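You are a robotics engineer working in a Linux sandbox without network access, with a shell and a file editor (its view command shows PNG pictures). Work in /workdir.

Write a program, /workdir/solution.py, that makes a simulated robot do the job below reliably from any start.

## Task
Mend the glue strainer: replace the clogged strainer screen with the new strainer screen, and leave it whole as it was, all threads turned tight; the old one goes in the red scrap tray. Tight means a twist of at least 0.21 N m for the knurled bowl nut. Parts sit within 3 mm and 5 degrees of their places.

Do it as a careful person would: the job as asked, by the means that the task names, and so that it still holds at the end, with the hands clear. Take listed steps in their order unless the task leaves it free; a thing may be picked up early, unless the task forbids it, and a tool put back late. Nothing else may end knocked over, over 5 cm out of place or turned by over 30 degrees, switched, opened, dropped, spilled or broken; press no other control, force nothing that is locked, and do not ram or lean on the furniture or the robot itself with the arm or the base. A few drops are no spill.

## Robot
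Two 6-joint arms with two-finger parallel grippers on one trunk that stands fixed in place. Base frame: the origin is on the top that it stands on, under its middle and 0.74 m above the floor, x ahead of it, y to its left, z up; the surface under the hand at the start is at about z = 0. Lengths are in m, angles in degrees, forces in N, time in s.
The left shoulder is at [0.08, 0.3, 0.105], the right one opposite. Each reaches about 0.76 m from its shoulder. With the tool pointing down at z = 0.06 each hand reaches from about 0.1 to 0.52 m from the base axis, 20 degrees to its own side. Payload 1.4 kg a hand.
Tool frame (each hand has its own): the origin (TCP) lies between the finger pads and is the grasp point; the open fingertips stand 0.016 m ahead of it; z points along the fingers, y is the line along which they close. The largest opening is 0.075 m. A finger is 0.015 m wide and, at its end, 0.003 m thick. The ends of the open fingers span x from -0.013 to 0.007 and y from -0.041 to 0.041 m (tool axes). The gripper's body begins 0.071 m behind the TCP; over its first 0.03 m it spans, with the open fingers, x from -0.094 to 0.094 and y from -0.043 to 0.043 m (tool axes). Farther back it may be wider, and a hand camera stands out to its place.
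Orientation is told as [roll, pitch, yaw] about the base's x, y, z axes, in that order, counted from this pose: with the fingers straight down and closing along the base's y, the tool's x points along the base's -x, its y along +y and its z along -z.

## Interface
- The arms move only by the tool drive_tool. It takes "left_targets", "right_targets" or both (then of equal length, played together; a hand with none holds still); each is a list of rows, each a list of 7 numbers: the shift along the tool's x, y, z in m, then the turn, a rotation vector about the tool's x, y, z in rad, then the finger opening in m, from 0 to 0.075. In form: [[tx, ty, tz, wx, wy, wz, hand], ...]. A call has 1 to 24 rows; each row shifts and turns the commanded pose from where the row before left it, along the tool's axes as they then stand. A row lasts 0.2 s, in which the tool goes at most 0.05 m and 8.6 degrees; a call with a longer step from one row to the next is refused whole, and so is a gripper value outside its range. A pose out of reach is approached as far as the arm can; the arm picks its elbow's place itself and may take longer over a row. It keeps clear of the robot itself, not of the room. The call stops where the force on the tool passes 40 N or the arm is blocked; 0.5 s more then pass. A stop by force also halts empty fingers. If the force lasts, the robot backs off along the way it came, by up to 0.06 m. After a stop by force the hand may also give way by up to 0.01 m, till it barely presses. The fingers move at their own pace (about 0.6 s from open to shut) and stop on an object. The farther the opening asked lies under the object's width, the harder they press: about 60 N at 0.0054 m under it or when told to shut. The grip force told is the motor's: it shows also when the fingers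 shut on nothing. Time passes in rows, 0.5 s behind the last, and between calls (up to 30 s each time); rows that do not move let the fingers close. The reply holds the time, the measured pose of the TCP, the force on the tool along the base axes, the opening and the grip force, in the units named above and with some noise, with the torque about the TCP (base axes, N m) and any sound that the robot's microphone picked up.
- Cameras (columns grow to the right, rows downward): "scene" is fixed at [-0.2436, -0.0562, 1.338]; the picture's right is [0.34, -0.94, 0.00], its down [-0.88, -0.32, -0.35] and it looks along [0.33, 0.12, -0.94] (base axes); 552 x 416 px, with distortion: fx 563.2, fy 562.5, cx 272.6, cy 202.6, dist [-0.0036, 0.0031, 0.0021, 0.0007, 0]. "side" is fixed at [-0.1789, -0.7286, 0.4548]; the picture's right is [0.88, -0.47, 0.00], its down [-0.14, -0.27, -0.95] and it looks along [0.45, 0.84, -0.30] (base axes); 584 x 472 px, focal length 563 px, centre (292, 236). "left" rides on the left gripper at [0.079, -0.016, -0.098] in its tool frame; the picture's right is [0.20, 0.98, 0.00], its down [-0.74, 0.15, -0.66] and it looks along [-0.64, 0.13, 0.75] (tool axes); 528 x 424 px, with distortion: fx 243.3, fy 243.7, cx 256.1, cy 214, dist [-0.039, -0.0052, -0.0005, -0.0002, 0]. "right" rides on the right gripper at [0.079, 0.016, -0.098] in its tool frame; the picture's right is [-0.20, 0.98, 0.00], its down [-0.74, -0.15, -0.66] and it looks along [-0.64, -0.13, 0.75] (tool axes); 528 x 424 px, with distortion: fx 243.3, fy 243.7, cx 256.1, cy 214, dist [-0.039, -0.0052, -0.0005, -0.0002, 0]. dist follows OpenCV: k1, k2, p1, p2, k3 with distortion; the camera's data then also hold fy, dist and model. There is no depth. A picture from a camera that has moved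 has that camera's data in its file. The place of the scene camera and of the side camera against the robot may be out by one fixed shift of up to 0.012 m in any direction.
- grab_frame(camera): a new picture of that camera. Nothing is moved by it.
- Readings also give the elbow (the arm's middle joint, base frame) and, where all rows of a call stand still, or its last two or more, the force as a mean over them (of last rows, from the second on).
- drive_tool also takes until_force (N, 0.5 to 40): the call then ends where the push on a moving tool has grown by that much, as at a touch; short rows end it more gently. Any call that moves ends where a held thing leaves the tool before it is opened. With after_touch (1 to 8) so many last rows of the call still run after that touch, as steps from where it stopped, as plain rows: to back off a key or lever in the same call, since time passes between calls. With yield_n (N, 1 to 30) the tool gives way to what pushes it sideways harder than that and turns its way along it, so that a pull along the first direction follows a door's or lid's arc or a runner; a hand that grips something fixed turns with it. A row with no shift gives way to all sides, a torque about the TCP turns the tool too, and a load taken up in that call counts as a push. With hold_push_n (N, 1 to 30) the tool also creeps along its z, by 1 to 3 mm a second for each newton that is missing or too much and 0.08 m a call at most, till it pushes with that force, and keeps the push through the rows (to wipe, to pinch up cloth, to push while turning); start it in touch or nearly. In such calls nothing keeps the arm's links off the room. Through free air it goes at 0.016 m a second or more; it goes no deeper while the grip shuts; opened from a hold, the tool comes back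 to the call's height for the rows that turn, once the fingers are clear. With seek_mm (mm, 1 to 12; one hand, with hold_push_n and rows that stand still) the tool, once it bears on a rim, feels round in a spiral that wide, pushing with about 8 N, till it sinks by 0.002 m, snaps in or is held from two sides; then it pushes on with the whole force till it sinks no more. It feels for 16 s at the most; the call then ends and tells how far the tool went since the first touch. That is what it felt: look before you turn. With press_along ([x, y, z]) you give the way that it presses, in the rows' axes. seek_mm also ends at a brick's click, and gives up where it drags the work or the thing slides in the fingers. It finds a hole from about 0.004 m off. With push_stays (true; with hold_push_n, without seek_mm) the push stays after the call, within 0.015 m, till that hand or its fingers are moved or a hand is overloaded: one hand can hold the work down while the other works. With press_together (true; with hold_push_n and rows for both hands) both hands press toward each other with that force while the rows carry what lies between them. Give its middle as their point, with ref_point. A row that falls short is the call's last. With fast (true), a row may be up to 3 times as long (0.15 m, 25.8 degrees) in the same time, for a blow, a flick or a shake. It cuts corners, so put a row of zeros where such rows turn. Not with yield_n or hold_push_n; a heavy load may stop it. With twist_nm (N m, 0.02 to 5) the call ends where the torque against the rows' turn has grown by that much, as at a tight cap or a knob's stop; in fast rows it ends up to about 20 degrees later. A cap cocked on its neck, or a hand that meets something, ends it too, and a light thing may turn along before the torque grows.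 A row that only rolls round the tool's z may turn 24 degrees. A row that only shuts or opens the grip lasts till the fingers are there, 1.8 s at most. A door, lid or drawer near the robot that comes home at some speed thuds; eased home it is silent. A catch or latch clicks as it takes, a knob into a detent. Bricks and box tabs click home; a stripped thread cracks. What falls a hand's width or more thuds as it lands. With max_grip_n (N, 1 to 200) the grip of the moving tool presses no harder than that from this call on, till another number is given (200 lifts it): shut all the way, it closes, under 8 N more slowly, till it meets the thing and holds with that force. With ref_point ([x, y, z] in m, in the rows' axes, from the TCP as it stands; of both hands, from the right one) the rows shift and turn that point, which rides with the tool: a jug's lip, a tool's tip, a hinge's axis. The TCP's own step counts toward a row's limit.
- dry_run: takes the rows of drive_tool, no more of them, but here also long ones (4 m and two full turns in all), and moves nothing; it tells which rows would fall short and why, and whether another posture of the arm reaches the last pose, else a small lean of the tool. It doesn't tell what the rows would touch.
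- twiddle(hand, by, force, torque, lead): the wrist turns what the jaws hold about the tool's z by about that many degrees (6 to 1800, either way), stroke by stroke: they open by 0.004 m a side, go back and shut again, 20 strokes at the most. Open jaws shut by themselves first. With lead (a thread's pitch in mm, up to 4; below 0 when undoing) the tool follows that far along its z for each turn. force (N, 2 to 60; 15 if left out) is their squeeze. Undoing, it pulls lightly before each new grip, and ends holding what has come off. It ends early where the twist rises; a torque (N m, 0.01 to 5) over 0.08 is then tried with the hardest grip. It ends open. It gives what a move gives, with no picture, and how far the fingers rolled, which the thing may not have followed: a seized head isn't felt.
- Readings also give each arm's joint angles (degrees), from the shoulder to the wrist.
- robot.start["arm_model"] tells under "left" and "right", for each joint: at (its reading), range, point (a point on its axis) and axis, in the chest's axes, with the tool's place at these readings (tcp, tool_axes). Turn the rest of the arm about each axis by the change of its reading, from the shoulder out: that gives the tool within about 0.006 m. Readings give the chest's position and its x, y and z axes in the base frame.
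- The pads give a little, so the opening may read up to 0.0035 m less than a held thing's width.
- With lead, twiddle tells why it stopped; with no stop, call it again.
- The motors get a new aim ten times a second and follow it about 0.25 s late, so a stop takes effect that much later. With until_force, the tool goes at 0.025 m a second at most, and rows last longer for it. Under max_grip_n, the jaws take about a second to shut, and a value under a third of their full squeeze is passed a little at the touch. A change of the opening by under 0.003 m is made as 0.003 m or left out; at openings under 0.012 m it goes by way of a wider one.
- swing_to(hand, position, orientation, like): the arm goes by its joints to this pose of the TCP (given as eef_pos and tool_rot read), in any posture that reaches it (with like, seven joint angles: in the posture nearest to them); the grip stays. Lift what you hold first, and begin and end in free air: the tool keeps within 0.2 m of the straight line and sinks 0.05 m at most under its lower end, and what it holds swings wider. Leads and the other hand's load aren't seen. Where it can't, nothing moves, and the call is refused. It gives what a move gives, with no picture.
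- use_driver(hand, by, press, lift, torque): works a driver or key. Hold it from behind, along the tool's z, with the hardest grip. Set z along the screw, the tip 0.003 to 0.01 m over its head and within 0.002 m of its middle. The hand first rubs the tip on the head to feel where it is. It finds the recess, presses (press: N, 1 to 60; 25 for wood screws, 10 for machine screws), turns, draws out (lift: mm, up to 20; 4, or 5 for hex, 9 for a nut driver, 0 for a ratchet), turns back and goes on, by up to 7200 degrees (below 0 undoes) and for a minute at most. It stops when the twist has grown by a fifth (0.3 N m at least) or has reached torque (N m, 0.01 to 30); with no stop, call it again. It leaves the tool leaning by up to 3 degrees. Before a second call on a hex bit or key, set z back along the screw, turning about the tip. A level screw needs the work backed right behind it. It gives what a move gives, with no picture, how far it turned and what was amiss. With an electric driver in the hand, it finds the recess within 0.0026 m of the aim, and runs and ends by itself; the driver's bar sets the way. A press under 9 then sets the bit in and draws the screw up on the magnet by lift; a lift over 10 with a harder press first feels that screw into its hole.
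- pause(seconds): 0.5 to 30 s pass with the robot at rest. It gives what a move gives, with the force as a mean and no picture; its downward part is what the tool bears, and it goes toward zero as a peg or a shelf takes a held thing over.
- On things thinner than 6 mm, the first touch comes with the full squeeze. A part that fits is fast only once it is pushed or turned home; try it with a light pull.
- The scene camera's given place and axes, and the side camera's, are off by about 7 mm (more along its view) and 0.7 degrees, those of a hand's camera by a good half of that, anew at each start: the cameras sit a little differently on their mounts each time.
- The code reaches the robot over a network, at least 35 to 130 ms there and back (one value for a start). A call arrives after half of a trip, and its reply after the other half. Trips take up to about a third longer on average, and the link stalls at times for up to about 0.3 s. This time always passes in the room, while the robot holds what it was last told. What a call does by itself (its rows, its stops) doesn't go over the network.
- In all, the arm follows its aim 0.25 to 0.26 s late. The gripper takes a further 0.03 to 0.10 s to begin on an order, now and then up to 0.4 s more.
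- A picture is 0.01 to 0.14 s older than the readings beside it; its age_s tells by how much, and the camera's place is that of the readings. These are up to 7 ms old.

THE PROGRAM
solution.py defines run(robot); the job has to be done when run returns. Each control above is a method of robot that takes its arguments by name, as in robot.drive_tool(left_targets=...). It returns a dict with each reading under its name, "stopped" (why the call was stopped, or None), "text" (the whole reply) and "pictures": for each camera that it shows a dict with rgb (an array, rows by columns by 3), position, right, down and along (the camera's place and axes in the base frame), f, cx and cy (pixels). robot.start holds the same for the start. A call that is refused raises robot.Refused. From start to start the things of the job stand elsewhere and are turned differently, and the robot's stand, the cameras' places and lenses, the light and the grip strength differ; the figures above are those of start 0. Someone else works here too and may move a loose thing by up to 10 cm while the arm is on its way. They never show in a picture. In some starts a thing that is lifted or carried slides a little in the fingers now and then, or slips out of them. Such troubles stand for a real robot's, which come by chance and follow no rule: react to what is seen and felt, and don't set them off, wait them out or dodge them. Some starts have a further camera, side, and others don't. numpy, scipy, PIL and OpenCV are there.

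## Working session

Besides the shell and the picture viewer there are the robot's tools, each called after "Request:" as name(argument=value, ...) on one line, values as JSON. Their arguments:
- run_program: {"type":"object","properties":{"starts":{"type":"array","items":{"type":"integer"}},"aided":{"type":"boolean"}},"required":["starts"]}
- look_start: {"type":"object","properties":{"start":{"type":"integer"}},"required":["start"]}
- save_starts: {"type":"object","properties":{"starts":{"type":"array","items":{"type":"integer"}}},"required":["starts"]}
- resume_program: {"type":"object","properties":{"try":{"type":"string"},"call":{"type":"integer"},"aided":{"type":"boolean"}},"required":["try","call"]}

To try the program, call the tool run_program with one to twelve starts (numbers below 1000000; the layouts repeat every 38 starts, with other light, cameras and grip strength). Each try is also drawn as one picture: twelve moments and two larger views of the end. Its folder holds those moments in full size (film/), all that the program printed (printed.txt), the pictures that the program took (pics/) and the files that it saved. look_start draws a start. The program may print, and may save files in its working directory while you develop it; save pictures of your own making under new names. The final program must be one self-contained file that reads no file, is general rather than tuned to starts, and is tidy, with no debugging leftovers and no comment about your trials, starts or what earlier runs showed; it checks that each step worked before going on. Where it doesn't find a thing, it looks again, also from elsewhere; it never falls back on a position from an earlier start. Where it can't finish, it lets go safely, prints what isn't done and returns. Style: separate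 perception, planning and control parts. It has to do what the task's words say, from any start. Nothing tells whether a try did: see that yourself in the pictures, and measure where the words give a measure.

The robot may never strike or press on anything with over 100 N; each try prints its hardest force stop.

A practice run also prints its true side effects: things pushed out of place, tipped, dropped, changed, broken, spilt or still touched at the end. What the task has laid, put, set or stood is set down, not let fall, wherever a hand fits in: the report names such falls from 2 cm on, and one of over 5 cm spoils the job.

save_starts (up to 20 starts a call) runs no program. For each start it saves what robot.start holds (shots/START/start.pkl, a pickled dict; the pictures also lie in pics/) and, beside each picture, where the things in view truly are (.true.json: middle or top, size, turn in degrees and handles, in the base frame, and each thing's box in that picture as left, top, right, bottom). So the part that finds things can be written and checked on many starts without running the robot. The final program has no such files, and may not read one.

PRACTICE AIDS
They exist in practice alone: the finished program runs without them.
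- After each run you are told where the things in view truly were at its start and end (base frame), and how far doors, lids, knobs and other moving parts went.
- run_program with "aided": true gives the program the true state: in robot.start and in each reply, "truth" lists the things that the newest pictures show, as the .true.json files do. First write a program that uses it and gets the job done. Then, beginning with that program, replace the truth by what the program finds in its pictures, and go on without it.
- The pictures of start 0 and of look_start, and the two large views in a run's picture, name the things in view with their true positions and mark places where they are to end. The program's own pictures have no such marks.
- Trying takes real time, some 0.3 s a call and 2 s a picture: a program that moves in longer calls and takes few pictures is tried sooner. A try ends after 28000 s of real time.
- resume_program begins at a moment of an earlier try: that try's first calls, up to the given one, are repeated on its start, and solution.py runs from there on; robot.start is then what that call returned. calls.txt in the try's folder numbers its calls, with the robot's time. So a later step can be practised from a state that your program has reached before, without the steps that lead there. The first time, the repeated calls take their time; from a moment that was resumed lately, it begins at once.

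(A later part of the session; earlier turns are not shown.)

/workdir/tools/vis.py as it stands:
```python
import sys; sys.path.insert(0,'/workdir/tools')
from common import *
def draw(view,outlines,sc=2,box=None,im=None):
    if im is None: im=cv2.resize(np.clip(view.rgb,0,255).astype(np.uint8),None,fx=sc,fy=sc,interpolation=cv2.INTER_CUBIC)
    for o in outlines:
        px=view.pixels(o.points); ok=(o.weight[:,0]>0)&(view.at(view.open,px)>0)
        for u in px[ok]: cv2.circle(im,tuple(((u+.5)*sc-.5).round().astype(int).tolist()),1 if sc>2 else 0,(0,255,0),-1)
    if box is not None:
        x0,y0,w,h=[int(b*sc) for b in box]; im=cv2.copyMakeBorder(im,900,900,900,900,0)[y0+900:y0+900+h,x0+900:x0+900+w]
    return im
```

```bash
cd /workdir && sed -n 1,380p src/50_task.py
```

```text
# ======================================================================================
# Task
# ======================================================================================

ASIDE, SCRAP, STUD_SEAT = "aside", "into the tray", "onto the stud"
MOST_STAGES, MOST_SETBACKS = 100, 10
PRESS = 5 * MM          # how far the command goes beyond a seat; the soft joints make a few newtons of it
TRIAL_SHIFTS = np.array([(0, 0), (-2, 0), (2, 0), (0, 2), (0, -2), (-4, 0), (4, 0)]) * MM    # along and across the hand
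TWIST_STOP, TWIST_PROOF = 0.35, 0.40        # N m; well over what the nut needs, since the joints' friction shows in them


@dataclass
class Grip:
    """A way to take a part."""
    arm: Arm
    tilt: float
    in_hand: np.ndarray
    heading: float
    opening: float
    room: float


class Job:
    def __init__(self, robot):
        self.robot, self.scene = robot, Scene()
        self.arms = [Arm(robot, side) for side in SIDES]    # the one nearer the strainer comes first, once known
        self.cameras = Cameras(robot, self.arms)
        self.at_work = None         # the arm that is not resting
        self.way_back = None        # the pose straight above its hand while that is down among things
        self.calibrated = []
        self.old_screen, *kept = self.scene.stack
        self.wanted, self.nut = [self.scene.new_screen] + kept, kept[-1]
        self.turns_out = 0.0        # how far the nut has been turned off its seat
        self.tight = False          # whether it has been tightened anew
        self.setbacks = 0           # since a part last reached its goal; they make it try other grips
        self.random = np.random.default_rng(0)

    # ---- getting about

    def stud(self):
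        return place_of(self.scene.frames[STRAINER])

    def other(self, arm):
        return self.arms[1 - self.arms.index(arm)]

    def nearest_arm(self, place):
        return min(self.arms, key=lambda arm: np.linalg.norm(place[:2] - arm.chain.base))

    def space(self, arm, opening, without=(), load=np.empty((0, 4))):
        """Where the arm is free to be while the other one rests."""
        other = self.other(arm)
        solids = arm_capsules(other.model.body, other.at_rest) + [foot_plate(each.chain) for each in self.arms]
        return Space(arm.model, self.scene.solids(without) + solids, opening, load)

    def free_space(self, arm):
        if arm.load is None:
            return self.space(arm, arm.opening())
        return self.space(arm, arm.opening(), load=part_spheres(arm.load, arm.in_hand))

    def travel(self, arm, goal):
        """Go round everything to a posture or a tool pose."""
        space = self.free_space(arm)
        goal = space.chain.solve(goal) if goal.ndim == 2 else goal
        if not np.isfinite(goal).all():
            raise Trouble("a pose is out of reach")
        for margin in (MARGIN, MARGIN / 2, MARGIN / 4):
            route = space.route(arm.joints(), goal, margin)
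            if route is not None:
                LOG('travel', arm=arm, route=route, margin=margin)
                return arm.follow(route)
        raise Trouble("there is no free way")

    def come_over(self, arm, tool):
        self.travel(arm, tool)
        self.way_back = tool

    def back_out(self, arm, pace=0.012):
        """Go back up the way the hand came, as far as the arm reaches."""
        if self.way_back is None:
            return
        tools = nudge(arm.tool(), np.outer(np.linspace(1, 0.1, 10), step_between(arm.tool(), self.way_back)))
        space = self.free_space(arm)
        q = space.chain.solve(tools, arm.joints())
        tools = tools[np.isfinite(q).all(1) & (space.slack(q) > -2 * DEG)]
        if len(tools):
            arm.slide(tools[0], pace)
        self.way_back = None

    def rest(self, arm):
        posture = resting_posture(self.free_space(arm))
        self.travel(arm, posture)
        arm.at_rest = posture

    def employ(self, arm):
        """Make this the arm at work, with the other one resting."""
        other = self.other(arm)
        if self.at_work is arm:
            other.wake(arm.reading)
        if self.at_work is other or place_of(other.tool())[2] < 0.15:
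            self.rest(other)
            arm.wake(other.reading)
        self.at_work = arm

    # ---- looking

    def survey(self):
        """Find the things in the first pictures, and again with both arms out of the way."""
        scene, pictures, names = self.scene, self.robot.start["pictures"], self.cameras.fixed_names
        views = [[self.cameras.fixed(name, pictures[name])] for name in names]
        hands = [View(pictures[side]) for side in SIDES]
        self.search(LEAFLET, views + [hands])
        self.search(STRAINER, views)
        for arm in self.arms:
            arm.wake(self.other(arm).reading)
            self.rest(arm)
        self.at_work = self.arms[-1]
        views = [first + [self.cameras.fixed(name)] for first, name in zip(views, names)]
        for thing in (LEAFLET, STRAINER, TRAY, scene.new_screen):
            self.search(thing, views)
        if STRAINER not in scene.frames:
            self.find(STRAINER)
        scene.pin_strainer(views[0][-1])
        for arm in self.arms:
            arm.model.anchor = scene.frames[STRAINER]
        self.arms = [self.nearest_arm(self.stud()), self.other(self.nearest_arm(self.stud()))]
        self.calibrate(self.arms[0])
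        for thing in (TRAY, scene.new_screen):
            if thing not in scene.frames:
                self.find(thing)

    def search(self, thing, groups):
        """Look for a thing in one group of pictures after the other."""
        return any(self.scene.search(views, thing) for views in groups)

    def calibrate(self, arm):
        """Learn how the arm truly stands, from its camera's view of its fingers and of the strainer."""
        self.employ(arm)
        if arm in self.calibrated:
            return
        points = self.stud() + np.outer([0.0, 0.15], UP)
        tried, good = [], 0
        while good < 6:
            if len(tried) == 12:
                raise Trouble(f"the {arm.side} hand's camera does not make out the strainer")
            self.travel(arm, self.viewpoint(arm, points, MARGIN if good else 0.05, tried))
            for opening in () if tried else (FULL_OPENING, 0.045, 0.025, FULL_OPENING):
                arm.set_jaws(opening)
                learn_fingers(arm.model, self.cameras.bare(arm), arm.opening())
            tried.append(arm.joints())
            good += learn_strainer(arm.model, self.cameras.hand(arm), arm.read, self.scene.stack)
        self.calibrated.append(arm)

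    def viewpoint(self, arm, points, margin, tried=(), hiders=()):
        """A posture from which the hand sees the points: a near one, or one unlike those tried."""
        for share in (1, 0.7):
            postures = viewpoints(self.free_space(arm), points, share * margin, hiders)
            if len(postures):
                effort = np.linalg.norm(postures - arm.joints(), axis=1)
                novelty = np.linalg.norm(postures[:, None] - tried, axis=2).min(1) if tried else 0
                LOG('viewpoints', n=len(postures))
                return postures[(novelty - 0.2 * effort).argmax()]
        raise Trouble("there is no place to look from")

    def loose_things(self):
        return [thing for thing in self.scene.frames if thing is not STRAINER]

    def watch(self):
        """See from the scene camera whether someone has moved something."""
        view = self.cameras.fixed("scene")
        for thing in self.loose_things():
            was = self.scene.frames[thing]
            self.scene.track(view, thing)
            if apart(self.scene.frames[thing], was) < 12 * MM:
                self.scene.frames[thing] = was

    def look(self, arm, at_stud=False):
        """Take a picture with the hand; learn from it how the load sits and where the stud is."""
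        view = self.cameras.hand(arm)
        if arm.load is not None:
            self.check_load(arm, view)
        if at_stud:
            learn_strainer(arm.model, view, arm.read, self.scene.stack)
        LOG('look', arm=arm, view=view, job=self)
        return view

    def check_load(self, arm, view):
        if not arm.holds(arm.load):
            raise Trouble(f"the {arm.load.name} has slipped out of the fingers")
        camera, view.frame = view.frame, arm.model.true_mount()
        sighting = sight_in_hand(view, arm.load, arm.in_hand, GRIP_POINT)
        LOG('held', before=arm.in_hand, best=sighting)
        if sighting.matched > 0.5:
            arm.in_hand = sighting.frame
        view.leave_out(arm.load.body[0].moved(arm.in_hand).corners())
        view.frame = camera

    def look_down(self, arm):
        """Bring up to date where the things round the hand are. Returns those seen, and those missed."""
        view, scene = self.look(arm), self.scene
        near = [thing for thing in self.loose_things()
                if thing is not LEAFLET and apart(scene.frames[thing], arm.tool()) < 0.2]
        seen = [thing for thing in near if scene.track(view, thing)]
        return seen, [thing for thing in near if thing not in seen and not scene.hides(view, thing)]

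    def look_at(self, spot):
        """Take a picture of a spot on the top with a hand."""
        arm = self.at_work
        if arm.load is None and np.linalg.norm(spot[:2] - arm.chain.base) > 0.45:
            arm = self.nearest_arm(spot)
        if self.calibrated:
            self.calibrate(arm)
        self.employ(arm)
        margin = MARGIN if self.calibrated else 0.05
        self.travel(arm, self.viewpoint(arm, spot[None], margin, hiders=self.scene.solids(self.scene.fallen)))
        return self.look(arm)

    def height_on_stud(self, part):
        """How high a part sits on the stud, or None if it is not there."""
        arm, tried = self.arms[0], []
        self.calibrate(arm)
        for _ in range(2):
            self.travel(arm, self.viewpoint(arm, self.stud() + np.outer([0.0, 0.15], UP), MARGIN, tried))
            tried.append(arm.joints())
            height = self.scene.height_on_stud(self.look(arm, at_stud=True), part)
            if height is not None:
                return height
        return None

    def find(self, thing):
        """Look for a thing with the hands: first where the fixed cameras see something like it, then all over."""
        scene, was = self.scene, self.at_work.tool()
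        scene.remove(thing)
        self.rest(self.at_work)
        hints = [sighting for name in self.cameras.fixed_names
                 for sighting in scene.sightings_anywhere(self.cameras.fixed(name), thing) if sighting.merit() > 0.9]
        spots = grid((0.0, 0.45), (-0.5, 0.51), 0.05)
        spots = spots[np.min([solid.distance(place_of(spots)) for solid in scene.solids()], 0) > 0.02]
        spots = [hint.frame for hint in sorted(hints, key=Sighting.merit, reverse=True)] + sorted(spots, key=partial(apart, was))
        while spots:
            spot = spots.pop(0)
            with suppress(Trouble):
                if scene.search([self.look_at(place_of(spot) + 0.02 * UP)], thing) and self.confirm(thing):
                    return
                spots = [other for other in spots if apart(other, spot) > 0.08]
            scene.remove(thing)
        raise Trouble(f"the {thing.name} is nowhere to be seen")

    def confirm(self, thing):
        """Whether a thing shows again, and at rest, when the hand looks straight at it."""
        for _ in range(5):
            was = self.scene.frames[thing]
            if not self.scene.track(self.look_at(place_of(was) + 0.02 * UP), thing):
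                return False
            if apart(self.scene.frames[thing], was) < 10 * MM:
                break
        return True

    def recover(self, part):
        """Find out where and how a lost part rests."""
        height = self.height_on_stud(part)
        if height is None:
            self.find(part)
        else:
            part.tilt, self.scene.unseated[part] = STANDING, height
            self.scene.stack.append(part)
        LOG('NOTE', what=f'found {part.name} tilt {part.tilt / DEG} at {place_of(self.scene.frame(part)) * 1e3} yaw {yaw_of(self.scene.frame(part)) / DEG:.0f} true {_true(part.name)}')
        self.scene.fallen.discard(part)

    # ---- taking hold

    def goal_place(self, part, goal):
        if goal is SCRAP:
            return place_of(self.scene.frames[TRAY]) + TRAY_FLOOR * UP
        return self.stud() + part.seat * UP

    def work_space(self, arm, part, on_stud, opening=None):
        """Where the hand is free to be while it takes a part or puts it down."""
        return self.space(arm, opening or opening_for(part), [part] + self.scene.stack * on_stud)

    def heading_at(self, arm, part, in_hand, goal):
        """The best heading for putting a part at its goal, and the room that it leaves."""
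        place, on_stud = self.goal_place(part, goal)[None], goal is STUD_SEAT
        if on_stud and (part.tilt != STANDING or not STUD_PITCHES[0] - 4 * DEG < pitch_of(in_hand) < STUD_PITCHES[1] + 4 * DEG):
            return 0.0, -1.0
        headings, room = best_headings(self.work_space(arm, part, on_stud), place, in_hand, hover_height(on_stud),
                                       arm.chain.bearing(place)[:, None] + HEADINGS)
        return headings[0], room[0]

    def grips(self, part, play):
        """For each arm and lean, the grip on a part that leaves most room."""
        frame, on_stud, opening = self.scene.frame(part), part in self.scene.stack, opening_for(part, play)
        pitches = PITCHES[(PITCHES > STUD_PITCHES[0]) & (PITCHES < STUD_PITCHES[1])] if on_stud else PITCHES
        for arm in self.arms:
            space, place = self.work_space(arm, part, on_stud, opening), place_of(frame)
            for tilt, headings in ways_to_grip(part, frame, arm.chain.bearing(place)):
                for in_hand in (grip_of(part.tilted(tilt), pitch) for pitch in pitches):
                    heading, room = best_headings(space, place[None], in_hand, hover_height(on_stud), headings[None])
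                    yield Grip(arm, tilt, in_hand, heading[0], opening, room[0])

    def choose_grip(self, part, goal):
        """A grip with room to take the part; if there is one, such that it also gets the part on toward its goal."""
        def merit(grip):
            held, room = part.tilted(grip.tilt), grip.room
            onward = AMPLE if goal is ASIDE else self.heading_at(grip.arm, held, grip.in_hand, goal)[1]
            if onward < ENOUGH:
                onward = AMPLE if goal is STUD_SEAT and righter_tilts(held, grip.in_hand) else None
            worth = min(room, AMPLE) - 0.04 if onward is None else min(room, onward, AMPLE)
            return (worth - 0.02 * abs(pitch_of(grip.in_hand) - part.pitch) * (onward is None or part.tilt == STANDING)
                    - 0.008 * (grip.arm is not self.arms[0]) + self.random.normal() * min(self.setbacks, 3) * 2 * MM)

        for play, room in ((10 * MM, 2 * ENOUGH), (6 * MM, ENOUGH), (4 * MM, -ENOUGH)):
            grips = [grip for grip in self.grips(part, play) if grip.room > room]
            if grips:
                grip = max(grips, key=merit)
                LOG('grip', part=part.name, side=grip.arm.side, room=grip.room, play=play, tilt=grip.tilt / DEG, pitch=pitch_of(grip.in_hand) / DEG, heading=wrap(grip.heading - grip.arm.chain.bearing(place_of(self.scene.frame(part)))) / DEG)
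                return grip
        raise Trouble(f"there is no room to take the {part.name}")

    def take(self, part, goal):
        """Take a part off the stud or up from the top."""
        if self.setbacks and self.scene.stack and self.height_on_stud(self.scene.stack[-1]) is None:
            missing = self.scene.stack[-1]
            self.scene.lose(missing)
            raise Trouble(f"the {missing.name} is not on the stud")
        self.watch()
        grip = self.choose_grip(part, goal)
        self.calibrate(grip.arm)
        grip.arm.set_jaws(grip.opening)
        if part in self.scene.stack:
            self.take_off(grip, part)
        else:
            self.pick_up(grip, part)

    def shut_on(self, arm, part, frame):
        """Shut the fingers on a part whose frame has this pose; they bring it to their middle."""
        arm.set_jaws(0, part.squeeze)
        if not arm.holds(part):
            raise Trouble(f"the fingers missed the {part.name}")
        tool = arm.tool()
        in_hand = inverse(tool) @ level_pose(*frame[:2, 3], yaw_of(tool) + np.pi, frame[2, 3])
        grip_point = carry(inverse(in_hand), GRIP_POINT[None])[0]
        arm.load, arm.in_hand = part, in_hand @ pose([0, grip_point[1], 0])

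    def take_off(self, grip, part):
        arm, seat = grip.arm, place_of(self.scene.frame(part))
        hover = tool_for(self.stud() + hover_height(True) * UP, grip.heading, grip.in_hand)
        self.come_over(arm, raised(hover, 0.012 * (part.height < 0.03)))
        self.look(arm, at_stud=True)
        if part is self.nut:
            self.unscrew(grip)
        else:
            arm.slide(tool_for(seat + 8 * MM * UP, grip.heading, grip.in_hand))
            self.look(arm, at_stud=True)
            arm.close_in(tool_for(seat, grip.heading, grip.in_hand))
            arm.settle(tool_for(seat, grip.heading, grip.in_hand), 1.2 * MM)
            self.shut_on(arm, part, pose(seat))
        self.scene.remove(part)
        self.way_back = hover
        self.back_out(arm, 0.008)
        self.look(arm)

    def pick_up(self, grip, part):
        arm, frames = grip.arm, self.scene.frames
        x, y, z = place_of(frames[part])
        part.tilt, frames[part] = grip.tilt, level_pose(x, y, grip.heading, z)

        def grasp(height=0.0):
            return raised(frames[part], height) @ inverse(grip.in_hand)

        def check_place(within):
            was = frames[part]
            if part in self.look_down(arm)[1]:
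                self.scene.lose(part)
                raise Trouble(f"the {part.name} is not where it was")
            if apart(frames[part], was) > within:
                raise Trouble(f"the {part.name} has been moved")

        above = clear_height(part, grip.in_hand)
        self.come_over(arm, grasp(above))
        check_place(20 * MM)
```

```bash
cd /workdir && sed -n 381,720p src/50_task.py
```

```text
        if self.work_space(arm, part, False, grip.opening).room(np.array([grasp(above), grasp()])) < min(grip.room, 2 * ENOUGH) - 4 * MM:
            raise Trouble(f"there is no room to take the {part.name}")
        arm.close_in(grasp(part.top() + 0.014 - tip_height(grip.in_hand)), 0.012)
        check_place(8 * MM)
        arm.close_in(grasp(3 * MM))
        arm.close_in(grasp())
        self.shut_on(arm, part, frames[part])
        self.way_back = grasp(hover_height(False))
        self.scene.remove(part)
        self.back_out(arm)
        self.look(arm)

    # ---- letting go

    def let_go(self, arm):
        arm.set_jaws(opening_for(arm.load))
        arm.load = None

    def set_down(self, arm, place, heading, in_tray=False):
        part = arm.load

        def holding(height):
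            return tool_for(place + height * UP, heading, arm.in_hand)

        self.come_over(arm, holding(hover_height(False) - place[2]))
        seen, _ = self.look_down(arm)
        if in_tray:
            if TRAY not in seen:
                self.way_back = None
                self.find(TRAY)
            if TRAY not in seen or np.linalg.norm(self.goal_place(part, SCRAP) - place) > 0.02:
                raise Trouble("the tray is not where it was")
            place = self.goal_place(part, SCRAP)
        elif self.space(arm, opening_for(part), load=part_spheres(part, arm.in_hand)).room(holding(0.0)[None]) < ENOUGH:
            raise Trouble("the place is not free")
        arm.close_in(holding(10 * MM), 0.012)
        arm.close_in(holding(-PRESS), 0.004)
        for deeper in (2, 3):
            if self.load_height(arm) < place[2] - 2 * MM:
                arm.slide(holding(-deeper * PRESS), 0.004)
        frame = arm.load_frame()
        LOG('down', arm=arm)
        self.let_go(arm)
        self.scene.frames[part] = level_pose(*frame[:2, 3], heading, place[2])
        self.way_back = raised(arm.tool(), clear_height(part, arm.in_hand))
        self.back_out(arm)
        if part in self.look_down(arm)[1]:
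            self.scene.lose(part)
            raise Trouble(f"the {part.name} does not rest where it was put")

    def put_aside(self, arm, goal=ASIDE):
        """Let the load wait on the top, on its way to a goal; nearer to standing if it is not and the grip allows."""
        part, target = arm.load, self.goal_place(arm.load, goal)
        next_arm = self.nearest_arm(target)
        for tilt in righter_tilts(part, arm.in_hand) + [part.tilt]:
            held, in_hand = part.tilted(tilt), retilted(part, arm.in_hand, tilt)
            space = self.space(arm, opening_for(part), load=part_spheres(held, in_hand))
            found = parking_place(space, self.scene.bare_places(), held, in_hand, target, next_arm.chain.base)
            if found is not None:
                part.tilt, arm.in_hand = tilt, in_hand
                return self.set_down(arm, *found)
        raise Trouble(f"there is no place for the {part.name}")

    def over_stud(self, arm, heading, height, aside=(0, 0)):
        """The tool pose that holds the load on the stud's axis with its underside at a height."""
        return tool_for(self.stud() + [*aside, height], heading, arm.in_hand)

    def load_height(self, arm):
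        return place_of(arm.load_frame())[2]

    def take_aim(self, arm):
        """Look at the load and the stud."""
        self.look(arm, at_stud=True)
        if not is_firm(arm.load, arm.in_hand):
            raise Trouble(f"the {arm.load.name} has slid in the fingers")

    def thread_on(self, arm, heading, rest):
        """Bring the load over the stud and down to the height `rest`, or at least past its entry."""
        part = arm.load
        self.come_over(arm, self.over_stud(arm, heading, hover_height(True)))
        self.take_aim(arm)
        arm.settle(self.over_stud(arm, heading, hover_height(True)), 1.5 * MM)
        for along, across in TRIAL_SHIFTS:
            aside = (turn(heading * UP) @ [along, across, 0])[:2]
            if part.entry < STUD_TOP:
                arm.slide(self.over_stud(arm, heading, part.entry + 12 * MM), 0.008)
                self.take_aim(arm)
            for height in (8, 5.5, 3):
                arm.close_in(self.over_stud(arm, heading, part.entry + height * MM, aside))
                if height == 8:
                    self.take_aim(arm)
            if self.load_height(arm) > part.entry + 8 * MM:
                raise Trouble(f"the {part.name} meets something too early")
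            LOG('entry', arm=arm, job=self)
            arm.close_in(self.over_stud(arm, heading, max(part.entry - 9 * MM, rest - PRESS), aside), 0.003)
            LOG('entered', arm=arm, job=self)
            if self.load_height(arm) < max(part.entry - 5 * MM, rest + 2 * MM):
                return
            LOG('NOTE', what='did not enter')
            arm.slide(self.over_stud(arm, heading, part.entry + 12 * MM))
        raise Trouble(f"the {part.name} does not go onto the stud")

    def put_on_stud(self, arm, heading):
        part = arm.load
        if part is self.nut:
            self.start_thread(arm, heading)
        else:
            self.thread_on(arm, heading, part.seat)
            arm.slide(self.over_stud(arm, heading, part.seat - PRESS), 0.005)
            self.look(arm)
            LOG('seated', arm=arm, job=self)
            if self.load_height(arm) > part.seat + 3 * MM:
                raise Trouble(f"the {part.name} does not go down to its seat")
        self.let_go(arm)
        self.scene.stack.append(part)

    # ---- the nut

    def nut_height(self):
        return self.nut.seat + THREAD_PITCH * np.clip(self.turns_out, 0, THREAD_TURNS)

    def stroke(self, arm, in_hand, start, end, press=0.0, **options):
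        """Turn the hand round the stud from one heading to another, along the thread if it holds the nut."""
        u = np.linspace(0, 1, int(abs(end - start) / (7.8 * DEG)) + 2)[1:]
        before = self.nut_height()
        self.turns_out += (end - start) / (2 * np.pi) * (arm.load is not None)
        heights = before + (self.nut_height() - before) * u - press
        return arm.sweep(tool_for(self.stud() + np.outer(heights, UP), start + (end - start) * u, in_hand), **options)

    def hand_heading(self, arm, near):
        return near + wrap(yaw_of(arm.tool()) + np.pi - near)

    def regrip(self, arm, in_hand, start, end):
        """Open, turn the hand back and shut it on the nut again."""
        arm.set_jaws(opening_for(self.nut))
        arm.load = None
        hindrance = self.stroke(arm, in_hand, start, end)
        if hindrance:
            raise Trouble(f"the hand was held up: {hindrance}")
        place = self.stud() + self.nut_height() * UP
        arm.settle(tool_for(place, end, in_hand), 1.5 * MM, 2)
        self.shut_on(arm, self.nut, pose(place))

    def lifts(self, arm, in_hand, heading):
        """Whether the nut follows a light pull."""
        before, place = self.load_height(arm), self.stud() + self.nut_height() * UP
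        arm.slide(tool_for(place + 9 * MM * UP, heading, in_hand), 0.004)
        LOG('pull', rise=self.load_height(arm) - before, arm=arm)
        if self.load_height(arm) - before > 4 * MM:
            return True
        arm.slide(tool_for(place, heading, in_hand))
        return False

    def strokes(self, arm, in_hand, middle):
        first, last = stroke_headings(self.work_space(arm, self.nut, True), self.stud(), self.nut, in_hand, middle)
        LOG('strokes', first=(first - middle) / DEG, last=(last - middle) / DEG)
        if last - first < 40 * DEG:
            raise Trouble("there is no room to turn the nut")
        return first, last

    def reach_nut(self, grip):
        grip.arm.slide(tool_for(self.stud() + self.nut_height() * UP, grip.heading, grip.in_hand))
        self.look(grip.arm, at_stud=True)
        return self.strokes(grip.arm, grip.in_hand, grip.heading)

    def unscrew(self, grip):
        arm, in_hand, heading = grip.arm, grip.in_hand, grip.heading
        first, last = self.reach_nut(grip)
        if self.turns_out > THREAD_TURNS - 0.5:
            self.regrip(arm, in_hand, heading, heading)
            if self.lifts(arm, in_hand, heading):
                return
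        while self.turns_out < 2 * THREAD_TURNS:
            self.regrip(arm, in_hand, heading, first)
            heading = first
            for end in [grip.heading, last] if self.turns_out > THREAD_TURNS - 0.5 else [last]:
                hindrance = self.stroke(arm, in_hand, heading, end)
                LOG('undo', turns=self.turns_out, arm=arm, stop=hindrance)
                if hindrance:
                    raise Trouble(f"the nut does not turn: {hindrance}")
                heading = end
                if end == grip.heading and self.lifts(arm, in_hand, heading):
                    return
        raise Trouble("the nut does not come off")

    def start_thread(self, arm, heading):
        """Set the nut on the stud and turn it till the thread holds it."""
        self.turns_out = THREAD_TURNS
        first, _ = self.strokes(arm, arm.in_hand, heading)
        self.thread_on(arm, heading, self.nut_height())
        end = max(first + 10 * DEG, heading - 70 * DEG)
        self.stroke(arm, arm.in_hand, heading, end, 4 * MM, twist_nm=TWIST_STOP)
        LOG('screw', turns=self.turns_out, arm=arm)
        if self.lifts(arm, arm.in_hand, self.hand_heading(arm, end)):
            self.back_out(arm)
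            self.put_aside(arm, STUD_SEAT)
            self.scene.lose(self.nut)
            raise Trouble("the thread does not take the nut")

    def is_tight(self, arm):
        """Whether the nut stands the twist that it has to."""
        return any(arm.twist(-1.5 * DEG) > TWIST_PROOF for _ in range(8))

    def tighten(self):
        grip = self.choose_grip(self.nut, ASIDE)
        arm, in_hand, heading = grip.arm, grip.in_hand, grip.heading
        self.calibrate(arm)
        arm.set_jaws(grip.opening)
        self.come_over(arm, tool_for(self.stud() + (hover_height(True) + 0.012) * UP, heading, in_hand))
        self.look(arm, at_stud=True)
        first, last = self.reach_nut(grip)
        while self.turns_out > -THREAD_TURNS:
            self.regrip(arm, in_hand, heading, last)
            hindrance = self.stroke(arm, in_hand, last, first, 3 * MM, twist_nm=TWIST_STOP)
            LOG('screw', turns=self.turns_out, arm=arm, stop=hindrance)
            if hindrance and self.is_tight(arm):
                LOG('tight', arm=arm)
                self.let_go(arm)
                if self.turns_out > THREAD_TURNS / 3:
                    self.scene.unseated[self.nut] = self.nut_height()
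                    raise Trouble("the nut has jammed above its seat")
                self.tight = True
                return
            heading = self.hand_heading(arm, (first + last) / 2)
            self.turns_out += (heading - first) / (2 * np.pi)
        raise Trouble("the nut does not come tight")

    # ---- the order of the work

    def next_part(self):
        """The part that has to be dealt with next, or None if all are where they belong."""
        scene = self.scene
        if self.at_work.load is not None:
            return self.at_work.load
        for part in self.wanted + [self.old_screen]:
            if not scene.knows(part):
                return part
        if scene.unseated or scene.stack != self.wanted[:len(scene.stack)]:
            return scene.stack[-1]
        if not scene.in_tray(self.old_screen) and self.goal_of(self.old_screen) is SCRAP:
            return self.old_screen
        return next((part for part in self.wanted if part not in scene.stack), None)

    def goal_of(self, part):
        if part is self.old_screen:
            return ASIDE if any(map(self.scene.in_tray, self.wanted)) else SCRAP
        below = [other for other in self.scene.stack if other is not part]
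        return STUD_SEAT if below == self.wanted[:self.wanted.index(part)] else ASIDE

    def put(self, arm, goal):
        """Put the load at its goal, or where it can be taken with a better grip. Returns whether it got there."""
        part = arm.load
        heading, room = (None, -1) if goal is ASIDE else self.heading_at(arm, part, arm.in_hand, goal)
        if room < ENOUGH or (goal is STUD_SEAT and not is_firm(part, arm.in_hand)):
            self.put_aside(arm, goal)
            return goal is ASIDE
        if goal is SCRAP:
            self.set_down(arm, self.goal_place(part, SCRAP), heading, in_tray=True)
        else:
            self.put_on_stud(arm, heading)
        return True

    def advance(self):
        """Do the next stage of the work."""
        part = self.next_part()
        LOG('STEP', part=part and (part.name + ' ' + self.goal_of(part)))
        if part is None:
            self.tighten()
            self.come_clear()
            self.rest(self.at_work)
            self.watch()
        elif part is self.at_work.load:
            if self.put(self.at_work, self.goal_of(part)):
                self.setbacks = 0
        elif self.scene.knows(part):
            self.take(part, self.goal_of(part))
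        else:
            self.recover(part)

    def come_clear(self):
        """Bring the hand up from among the things, open unless it carries a part."""
        arm = self.at_work
        if arm.load is not None and arm.load not in self.scene.stack and not arm.holds(arm.load):
            LOG('DROP', part=arm.load, arm=arm)
            self.scene.lose(arm.load)
            arm.load = None
        if arm.load in self.scene.stack or (arm.load is None and arm.jaws == 0):
            arm.set_jaws(max(arm.opening() + 0.015, 0.05))
            arm.load = None
        self.back_out(arm)

    def undone(self):
        """What is left of the job."""
        left = [] if self.scene.in_tray(self.old_screen) else ["the clogged screen is not in the scrap tray"]
        left += [f"the {part.name} is not in its place" for part in self.wanted
                 if part not in self.scene.stack or part in self.scene.unseated]
        return left + ([] if self.tight else ["the nut has not been tightened"])

    def work(self):
        self.survey()
        for _ in range(MOST_STAGES):
            if not self.undone():
                return
            try:
                self.advance()
            except Trouble as trouble:
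                LOG('TROUBLE', what=str(trouble))
                self.setbacks += 1
                if self.setbacks > MOST_SETBACKS:
                    raise
            with suppress(Trouble):
                self.come_clear()
        raise Trouble("the work does not get on")

    def leave(self):
        """Put down what is held, and take the hands away."""
        arm = self.at_work
        with suppress(Trouble):
            self.come_clear()
            if arm.load is not None:
                self.put_aside(arm)
        with suppress(Trouble):
            self.come_clear()
            self.rest(arm)

    def run(self):
        try:
            self.work()
            print("Done: the strainer has its new screen and is tight; the old screen is in the tray.")
        except Trouble as trouble:
            print(f"Stopped: {trouble}. Not done:", "; ".join(self.undone()))
            if self.at_work is not None:
                self.leave()


def run(robot):
    Job(robot).run()
```

```bash
cd /workdir && cat tools/devhook.py tools/devlog.py tools/x_drop.py tools/x_census.py tools/cen.py tools/ed.py tools/brief.py; cat /tmp/t6.py /tmp/v2.py /tmp/p1.py; ls runs | tail -8
```

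```text
import time as _time
np.set_printoptions(precision=1, suppress=True, linewidth=220)
_R = [None]; _HOOK = [None]; _T0 = _time.process_time()
_NAMES = {'nut': 'knurled bowl nut', 'collar': 'red sealing collar', 'bowl': 'clear strainer bowl', 'retainer': 'blue screen retainer',
          'clogged screen': 'clogged strainer screen', 'new screen': 'new strainer screen', 'scrap tray': 'red scrap tray'}
def _true(name):
    t = _R[0].truth.get(_NAMES.get(name))
    return '%s y%.0f t%.0f' % (np.array(t['centre']) * 1e3, t['yaw'], t['tilt']) if t else None
def LOG(tag, **k):
    if _HOOK[0]: _HOOK[0](tag, k)
    r = _R[0]; out = []
    if tag == 'sight':
        b = k['best']
        if b.frame is None: return
        out = [k['thing'], 'tilt %.0f yaw %.0f' % (getattr(b.thing, 'tilt', 0) / DEG, yaw_of(b.frame) / DEG), 'n', k['n'], 'at', place_of(b.frame) * 1e3, 'col %.2f sight %.2f match %.2f merit %.2f' % (b.colour, b.in_sight, b.matched, b.merit())]
    elif tag == 'held':
        b = k['best']; out = [b.thing.name, 'step', step_between(k['before'], b.frame) / np.repeat([MM, DEG], 3), 'col %.2f match %.2f' % (b.colour, b.matched)]
    elif tag == 'strainer':
        f = k['fit']; tip = lambda F: carry(F, np.array([[0, 0, .14]]))[0]
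        out = ['sight %.2f match %.2f' % (f.in_sight, f.matched), 'tip', (tip(f.frame) - tip(k['expected'])) * 1e3]
    elif tag == 'DROP':
        out = [k['part'].name, 'tool', place_of(k['arm'].tool()) * 1e3]
        for wait in (0, 1.0, 3.0):
            if wait: r.pause(seconds=wait)
            r.truth.pop(_NAMES[k['part'].name], None)
            for cam in [c for c in ('scene', 'side') if c in r.start['pictures']]: r.grab_frame(camera=cam)
            out += ['|', _true(k['part'].name)]
    elif tag == 'travel': out = [k['arm'].side, len(k['route']), k['route'][-1] / DEG, k['margin']]
    else:
        for n, v in k.items():
            if n == 'arm':
                out += ['tool', place_of(v.tool()) * 1e3, 'lag', step_between(v.aim, v.chain.forward(v.read))[[0, 1, 2, 5]] / [MM, MM, MM, DEG], 'F', v.value('force'), 'M', np.round(v.value('torque'), 2).tolist(), 'op', v.opening()]
                if v.load is not None:
                    F = v.load_frame(); out += ['| load', carry(F, np.array([[0, 0, v.load.top() / 2]]))[0] * 1e3, 'tilt', F[:2, 2] / DEG, 'true', _true(v.load.name)]
            elif n not in ('view', 'job'): out += [n, np.round(v, 4) if isinstance(v, float) else v]
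    print('%3d %5.1f %3.0f %s' % (r.n, r.t, _time.process_time() - _T0, tag), *out)
_run = run
def run(robot):
    _R[0] = _Rec(robot, globals().get('REPLAY'))
    try: _run(_R[0])
    except Exception:
        import traceback; print(traceback.format_exc()); _b.print('CRASH', traceback.format_exc()[-300:])
    _b.print(*[l[:90] for l in open('out.txt').read().splitlines() if l.startswith(('Done', 'Stopped'))], '| troubles', open('out.txt').read().count('TROUBLE'))


import builtins as _b, pickle as _pk
_out = open('out.txt', 'w')
def print(*a, **k): _b.print(*a, **k, file=_out, flush=True)
class _Rec:
    """Logs every call; can replay the first calls of an earlier log."""
    def __init__(s, robot, replay=None):
        s._r = robot; s.Refused = robot.Refused; s.start = robot.start; s._f = open('calls.pkl', 'wb'); s._replay = []
        if replay:
            L = []
            with open(replay[0], 'rb') as f:
                try:
                    while True: L.append(_pk.load(f))
                except EOFError: pass
            s.start = L[0][2]; s._replay = L[1:replay[1] + 1]
        s.n = 0; s.t = 0; s.truth = {}; s._note(('start', {}, s.start))
    def _note(s, e):
        _pk.dump(e, s._f); s._f.flush()
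        if isinstance(e[2], dict):
            s.t = e[2].get('t', s.t)
            for t in e[2].get('truth', []): s.truth[t['name']] = t
    def __getattr__(s, name):
        def call(**kw):
            s.n += 1
            if s._replay:
                e = s._replay.pop(0); assert e[0] == name, ('replay diverged', s.n, e[0], name); r = e[2]
            else:
                try: r = getattr(s._r, name)(**kw)
                except s.Refused as x: r = str(x)
            s._note((name, kw, r))
            if isinstance(r, str): raise s.Refused(r)
            return r
        return call

# ---- dev: let parts go on purpose, to see how they come to rest
import zlib as _z
_rng = np.random.default_rng(_z.crc32(repr(_time.time()).encode()))
_D = {'left': None, 'chance': 1.0, 'count': 0, 'most': 99}
_send = Arm.send
def _dropping(self, aims, **options):
    job = _D.get('job')
    if self.load is None or self.load in job.scene.stack or options or job.scene.knows(self.load):
        if self.load is None: _D['left'] = None
        return _send(self, aims, **options)
    if _D['left'] is None:
        _D['left'] = (_rng.uniform(0.03, 0.12) if _rng.random() < 0.6 else _rng.uniform(0.12, 0.3)) if _rng.random() < _D['chance'] and _D['count'] < _D['most'] else 1e9
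    aims = np.array(aims); path = np.cumsum(np.linalg.norm(np.diff(np.vstack([place_of(self.aim)[None], place_of(aims)]), axis=0), axis=1))
    if path[-1] < _D['left']:
        _D['left'] -= path[-1]; return _send(self, aims, **options)
    i = int(np.argmax(path >= _D['left'])); _D['left'] = 1e9; _D['count'] += 1
    rows, ends = zip(*self.rows_to(aims[:i + 3])); rows = [list(r) for r in rows]
    for r in rows[max(len(rows) - 3, 0):]: r[6] = round(min(2 * self.load.radius + 0.008, 0.075), 4)
    for k in range(0, len(rows), 24): self.take_reading(self.robot.drive_tool(**{f"{self.side}_targets": rows[k:k + 24]}))
    self.aim = self.chain.forward(self.read); self.lead = np.zeros(6)
    _send(self, [self.aim] * 3)
    return 'INJECTED: the held thing left the tool'
Arm.send = _dropping
_init = Job.__init__
def _init2(self, robot): _init(self, robot); _D['job'] = self
Job.__init__ = _init2

def _census(self):
    self.survey(); r = _R[0]
    for part in self.scene.stack[::-1] + [self.scene.new_screen]:
        try:
            self.take(part, ASIDE); self.put(self.at_work, ASIDE); print('KEPT', part.name); continue
        except Trouble as t:
            LOG('TROUBLE', what=str(t))
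        with suppress(Trouble): self.come_clear()
        if self.scene.knows(part) or self.at_work.load is not None: return
        name = _NAMES[part.name]; arm = self.arms[0]; r.truth.pop(name, None)
        with suppress(Trouble):
            self.employ(arm); tried = []
            for _ in range(2):
                self.travel(arm, self.viewpoint(arm, self.stud() + np.outer([0.0, 0.15], UP), MARGIN, tried)); tried.append(arm.joints())
                view = self.look(arm, at_stud=True); print('LOOK', r.n, part.name)
            self.rest(arm)
        for cam in self.cameras.fixed_names: r.grab_frame(camera=cam); print('LOOK', r.n, part.name)
        t = r.truth.get(name); print('REST', part.name, _true(part.name), 'from stud', t and (np.array(t['centre']) - self.stud()) * 1e3)
        if t is None: continue
        c = np.array(t['centre'])
        if c[2] > -0.05:
            with suppress(Trouble):
                tried = []
                for _ in range(2):
                    self.travel(arm, self.viewpoint(arm, c[None], MARGIN, tried, hiders=self.scene.solids())); tried.append(arm.joints())
                    self.look(arm); print('LOOK', r.n, part.name)
        if np.linalg.norm((c - self.stud())[:2]) < 0.04 and c[2] > 0.045:
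            if t['tilt'] > 5 or c[2] - part.height / 2 > part.seat + 0.004 or np.linalg.norm((c - self.stud())[:2]) > 0.01: return
            self.scene.stack.append(part); self.scene.fallen.discard(part); _D['chance'] = 0
            self.take(part, ASIDE); self.put(self.at_work, ASIDE); _D['chance'] = 1
        elif c[2] > -0.05:
            part.tilt = LYING if 45 < t['tilt'] < 135 else STANDING; self.scene.frames[Thing(part.name, [drum(max(part.radius, part.height / 2), 0, c[2] + 0.02)])] = pose([*c[:2], 0])
Job.work = _census
Job.loose_things = lambda self: [t for t in self.scene.frames if t in (TRAY, LEAFLET) or isinstance(t, Part)]
import sys; sys.path.insert(0,'/workdir/tools')
from common import *
import types
m=types.ModuleType('sol'); sys.modules['sol']=m; g=m.__dict__
for f in sorted(glob.glob('/workdir/src/*.py')): exec(compile(open(f).read(),f,'exec'),g)
g['LOG']=lambda *a,**k: None
globals().update({k:v for k,v in g.items() if not k.startswith('__')})
np.set_printoptions(precision=1,suppress=True,linewidth=200)
def build(e):
    v=View(e['pic']); v.frame=e['frame']; v.open=np.unpackbits(e['open'])[:v.open.size].reshape(v.open.shape); v.height_doubt=e['doubt']; v.robot=[Solid(*s) for s in e['robot']]
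    sc=Scene(); parts={p.name:p for p in sc.stack+[sc.new_screen]}; things={t.name:t for t in (STRAINER,TRAY,LEAFLET,sc.new_screen)}
    sc.stack=[parts[n] for n in e['stack']]; sc.frames={things[n]:f for n,f in e['frames'].items()}; part=parts[e['name']]; sc.frames.pop(part,None); sc.doubt(part)
    return v,sc,part
import glob
def sub(n,a,b):
    f=glob.glob('/workdir/src/'+n+'*')[0]; s=open(f).read(); assert s.count(a)==1,(f,a[:80],s.count(a)); open(f,'w').write(s.replace(a,b))
def between(n,a,b,new):
    """Replace from the start of a up to the start of b."""
    f=glob.glob('/workdir/src/'+n+'*')[0]; s=open(f).read(); assert s.count(a)==1,(f,a[:80],s.count(a))
    i=s.index(a); j=len(s) if b is None else s.index(b,i+1); open(f,'w').write(s[:i]+new+s[j:])
"""One line per trouble of the given runs."""
import sys,glob,re
for d in sorted(glob.glob('/workdir/runs/'+sys.argv[1]+'_*'),key=lambda d:int(re.findall(r'\d+',d)[-1])):
    L=open(d+'/out.txt').read().splitlines(); step=''; print('==',d.split('/')[-1],[l[:120] for l in L if l.startswith(('Done','Stopped'))],L[-1][:10])
    for l in L:
        if ' STEP ' in l: step=l.split('STEP part')[1].replace(' goal','')
        if re.search('TROUBLE|DROP|NOTE|Error',l): print('   ',l.replace('TROUBLE what ','').replace('array','').replace('; the commanded pose is now the measured one','')[:210],'<'+step)
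import sys,time; sys.path.insert(0,'/workdir/tools')
from cen import *
import cen
D=pickle.load(open('/tmp/census_019.pkl','rb'))
for e in D:
    if e['name'] in sys.argv[1:] and e['stud']:
        v,sc,p=build(e); t=time.time(); log=[]
        cen.g['LOG']=lambda tag,**k: log.append((tag,k))
        r=sc.pose_on_stud(v,p); k=log[-1][1]; s=[x[1]['best'] for x in log if x[0]=='sight']; c=e['true'] and (e['true'][0]-place_of(sc.frames[STRAINER]))*1e3
        on=e['true'] and np.hypot(*c[:2])<15
        print(f"{e['run'][9:]:>2}:{e['n']} {e['name'][:7]:7}", f"ON {c} t{e['true'][2]:.0f}" if on else 'off' if e['true'] else '?', '|', *[f'{x.matched:.2f}/{x.colour:.2f}' for x in s], r is not None and (np.r_[place_of(inverse(sc.frames[STRAINER])@r@pose(p.height/2*UP))*1e3,r[:2,2]/DEG]),f'{time.time()-t:.1f}s',flush=True)
import sys; sys.path.insert(0,'/workdir/tools')
from cen import *
from vis import draw
import cen
D=pickle.load(open('/tmp/census_019.pkl','rb')); ims=[]
for e in D:
    if f"{e['run'][9:]}:{e['n']}" in sys.argv[1:]:
        v,sc,p=build(e); log=[]; cen.g['LOG']=lambda tag,**k: log.append((tag,k)); sc.pose_on_stud(v,p); s=[x[1]['best'] for x in log if x[0]=='sight'][-1]
        u=v.pixels(e['true'][0][None])[0]; o=part_outline(p,eyes_in(s.frame,v)).moved(s.frame)
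        ims.append(cv2.resize(draw(v,[],2,(u[0]-115,u[1]-115,230,230)),(460,460))); ims.append(cv2.resize(draw(v,[o],3,(u[0]-115,u[1]-115,230,230)),(460,460)))
save('m.png',mont(ims[::2]+ims[1::2],len(ims)//2))
import sys,time; sys.path.insert(0,'/workdir/tools')
from cen import *
st=load(0); model=ArmModel(st,'left'); stack,new=strainer_parts()
P=np.arange(-60,61,5)
for part in [stack[4],stack[3],stack[2],new]:
  for tilt in (STANDING,LYING):
    p=part.tilted(tilt); sp=Space(model,MAST,opening_for(p))
    for dist in (0.2,0.28,0.38):
      place=np.array([0.08+dist,0.3,0]); row=[]
      for hs in ([-90*DEG,90*DEG],[0.0,180*DEG]):
        row.append(''.join('#' if r>0.006 else '+' if r>0.003 else '-' if r>-0.003 else '.' for r in [best_headings(sp,place[None],grip_of(p,a*DEG),0.09,np.array([hs]))[1][0] for a in P]))
      print(f'{part.name:10} {tilt/DEG:3.0f} {dist:.2f} across {row[0][:12]}|{row[0][12]}|{row[0][13:]}  along {row[1][:12]}|{row[1][12]}|{row[1][13:]}')
print((model.chain.low/DEG),(model.chain.high/DEG))
019_start25
019_start26
019_start28
019_start3
019_start30
019_start4
019_start5
019_start6
```

```bash
cd /workdir && export OMP_NUM_THREADS=1 && python /tmp/t6.py bowl && python /tmp/v2.py 26:169 26:171 6:172 28:166
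```

```text
12:182 bowl    ON [ 0.5 -0.4 83. ] t0 | 0.91/0.55 [-0.1 -0.5 83.4 -0.1  0.4] 0.1s
12:184 bowl    ON [ 0.5 -0.4 83. ] t0 | 0.72/0.62 [ 3.1 -1.3 82.  -1.8  0. ] 0.1s
14:187 bowl    off | 0.00/0.00 0.00/0.00 False 0.3s
14:189 bowl    off | 0.00/0.00 0.24/-0.19 False 0.3s
 2:166 bowl    off | 0.00/0.00 0.00/0.00 False 0.3s
 2:168 bowl    off | 0.00/0.00 0.13/0.01 False 0.3s
24:168 bowl    off | 0.00/0.00 0.00/0.00 False 0.3s
24:170 bowl    off | 0.00/0.00 0.28/-0.05 False 0.3s
25:184 bowl    off | 0.00/0.00 0.15/0.05 False 0.3s
25:186 bowl    off | 0.00/0.00 0.22/-0.12 False 0.3s
26:169 bowl    ON [ -2.6  -3.7 106. ] t17 | 0.32/0.13 0.51/0.42 [ -1.1  -2.3  98.4 -12.2  -3.1] 0.3s
26:171 bowl    ON [ -2.6  -3.7 106. ] t17 | 0.28/0.30 0.33/0.26 False 0.3s
28:164 bowl    ON [ 1.7  3.1 89. ] t6 | 0.83/0.68 [ 1.1  2.6 87.5 -1.7 -2.8] 0.1s
28:166 bowl    ON [ 1.7  3.1 89. ] t6 | 0.47/0.28 0.49/0.46 False 0.3s
 3:181 bowl    off | 0.00/0.00 0.00/0.00 False 0.3s
 3:183 bowl    off | 0.23/-0.18 0.19/0.11 False 0.3s
30:192 bowl    ? | 0.00/0.00 0.19/-0.17 False 0.3s
30:194 bowl    ? | 0.29/-0.00 0.30/0.20 False 0.3s
 4:175 bowl    off | 0.39/-0.16 0.51/-0.26 [-5.4  2.1 92.5 -6.6  3.1] 0.3s
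 4:177 bowl    off | 0.00/0.00 0.26/-0.15 False 0.3s
 6:170 bowl    ON [  2.9   4.9 105. ] t19 | 0.46/0.09 0.73/0.17 [  1.4   4.6 106.1   5.2  17. ] 0.3s
 6:172 bowl    ON [  2.9   4.9 105. ] t19 | 0.38/0.20 0.37/0.31 False 0.3s
```

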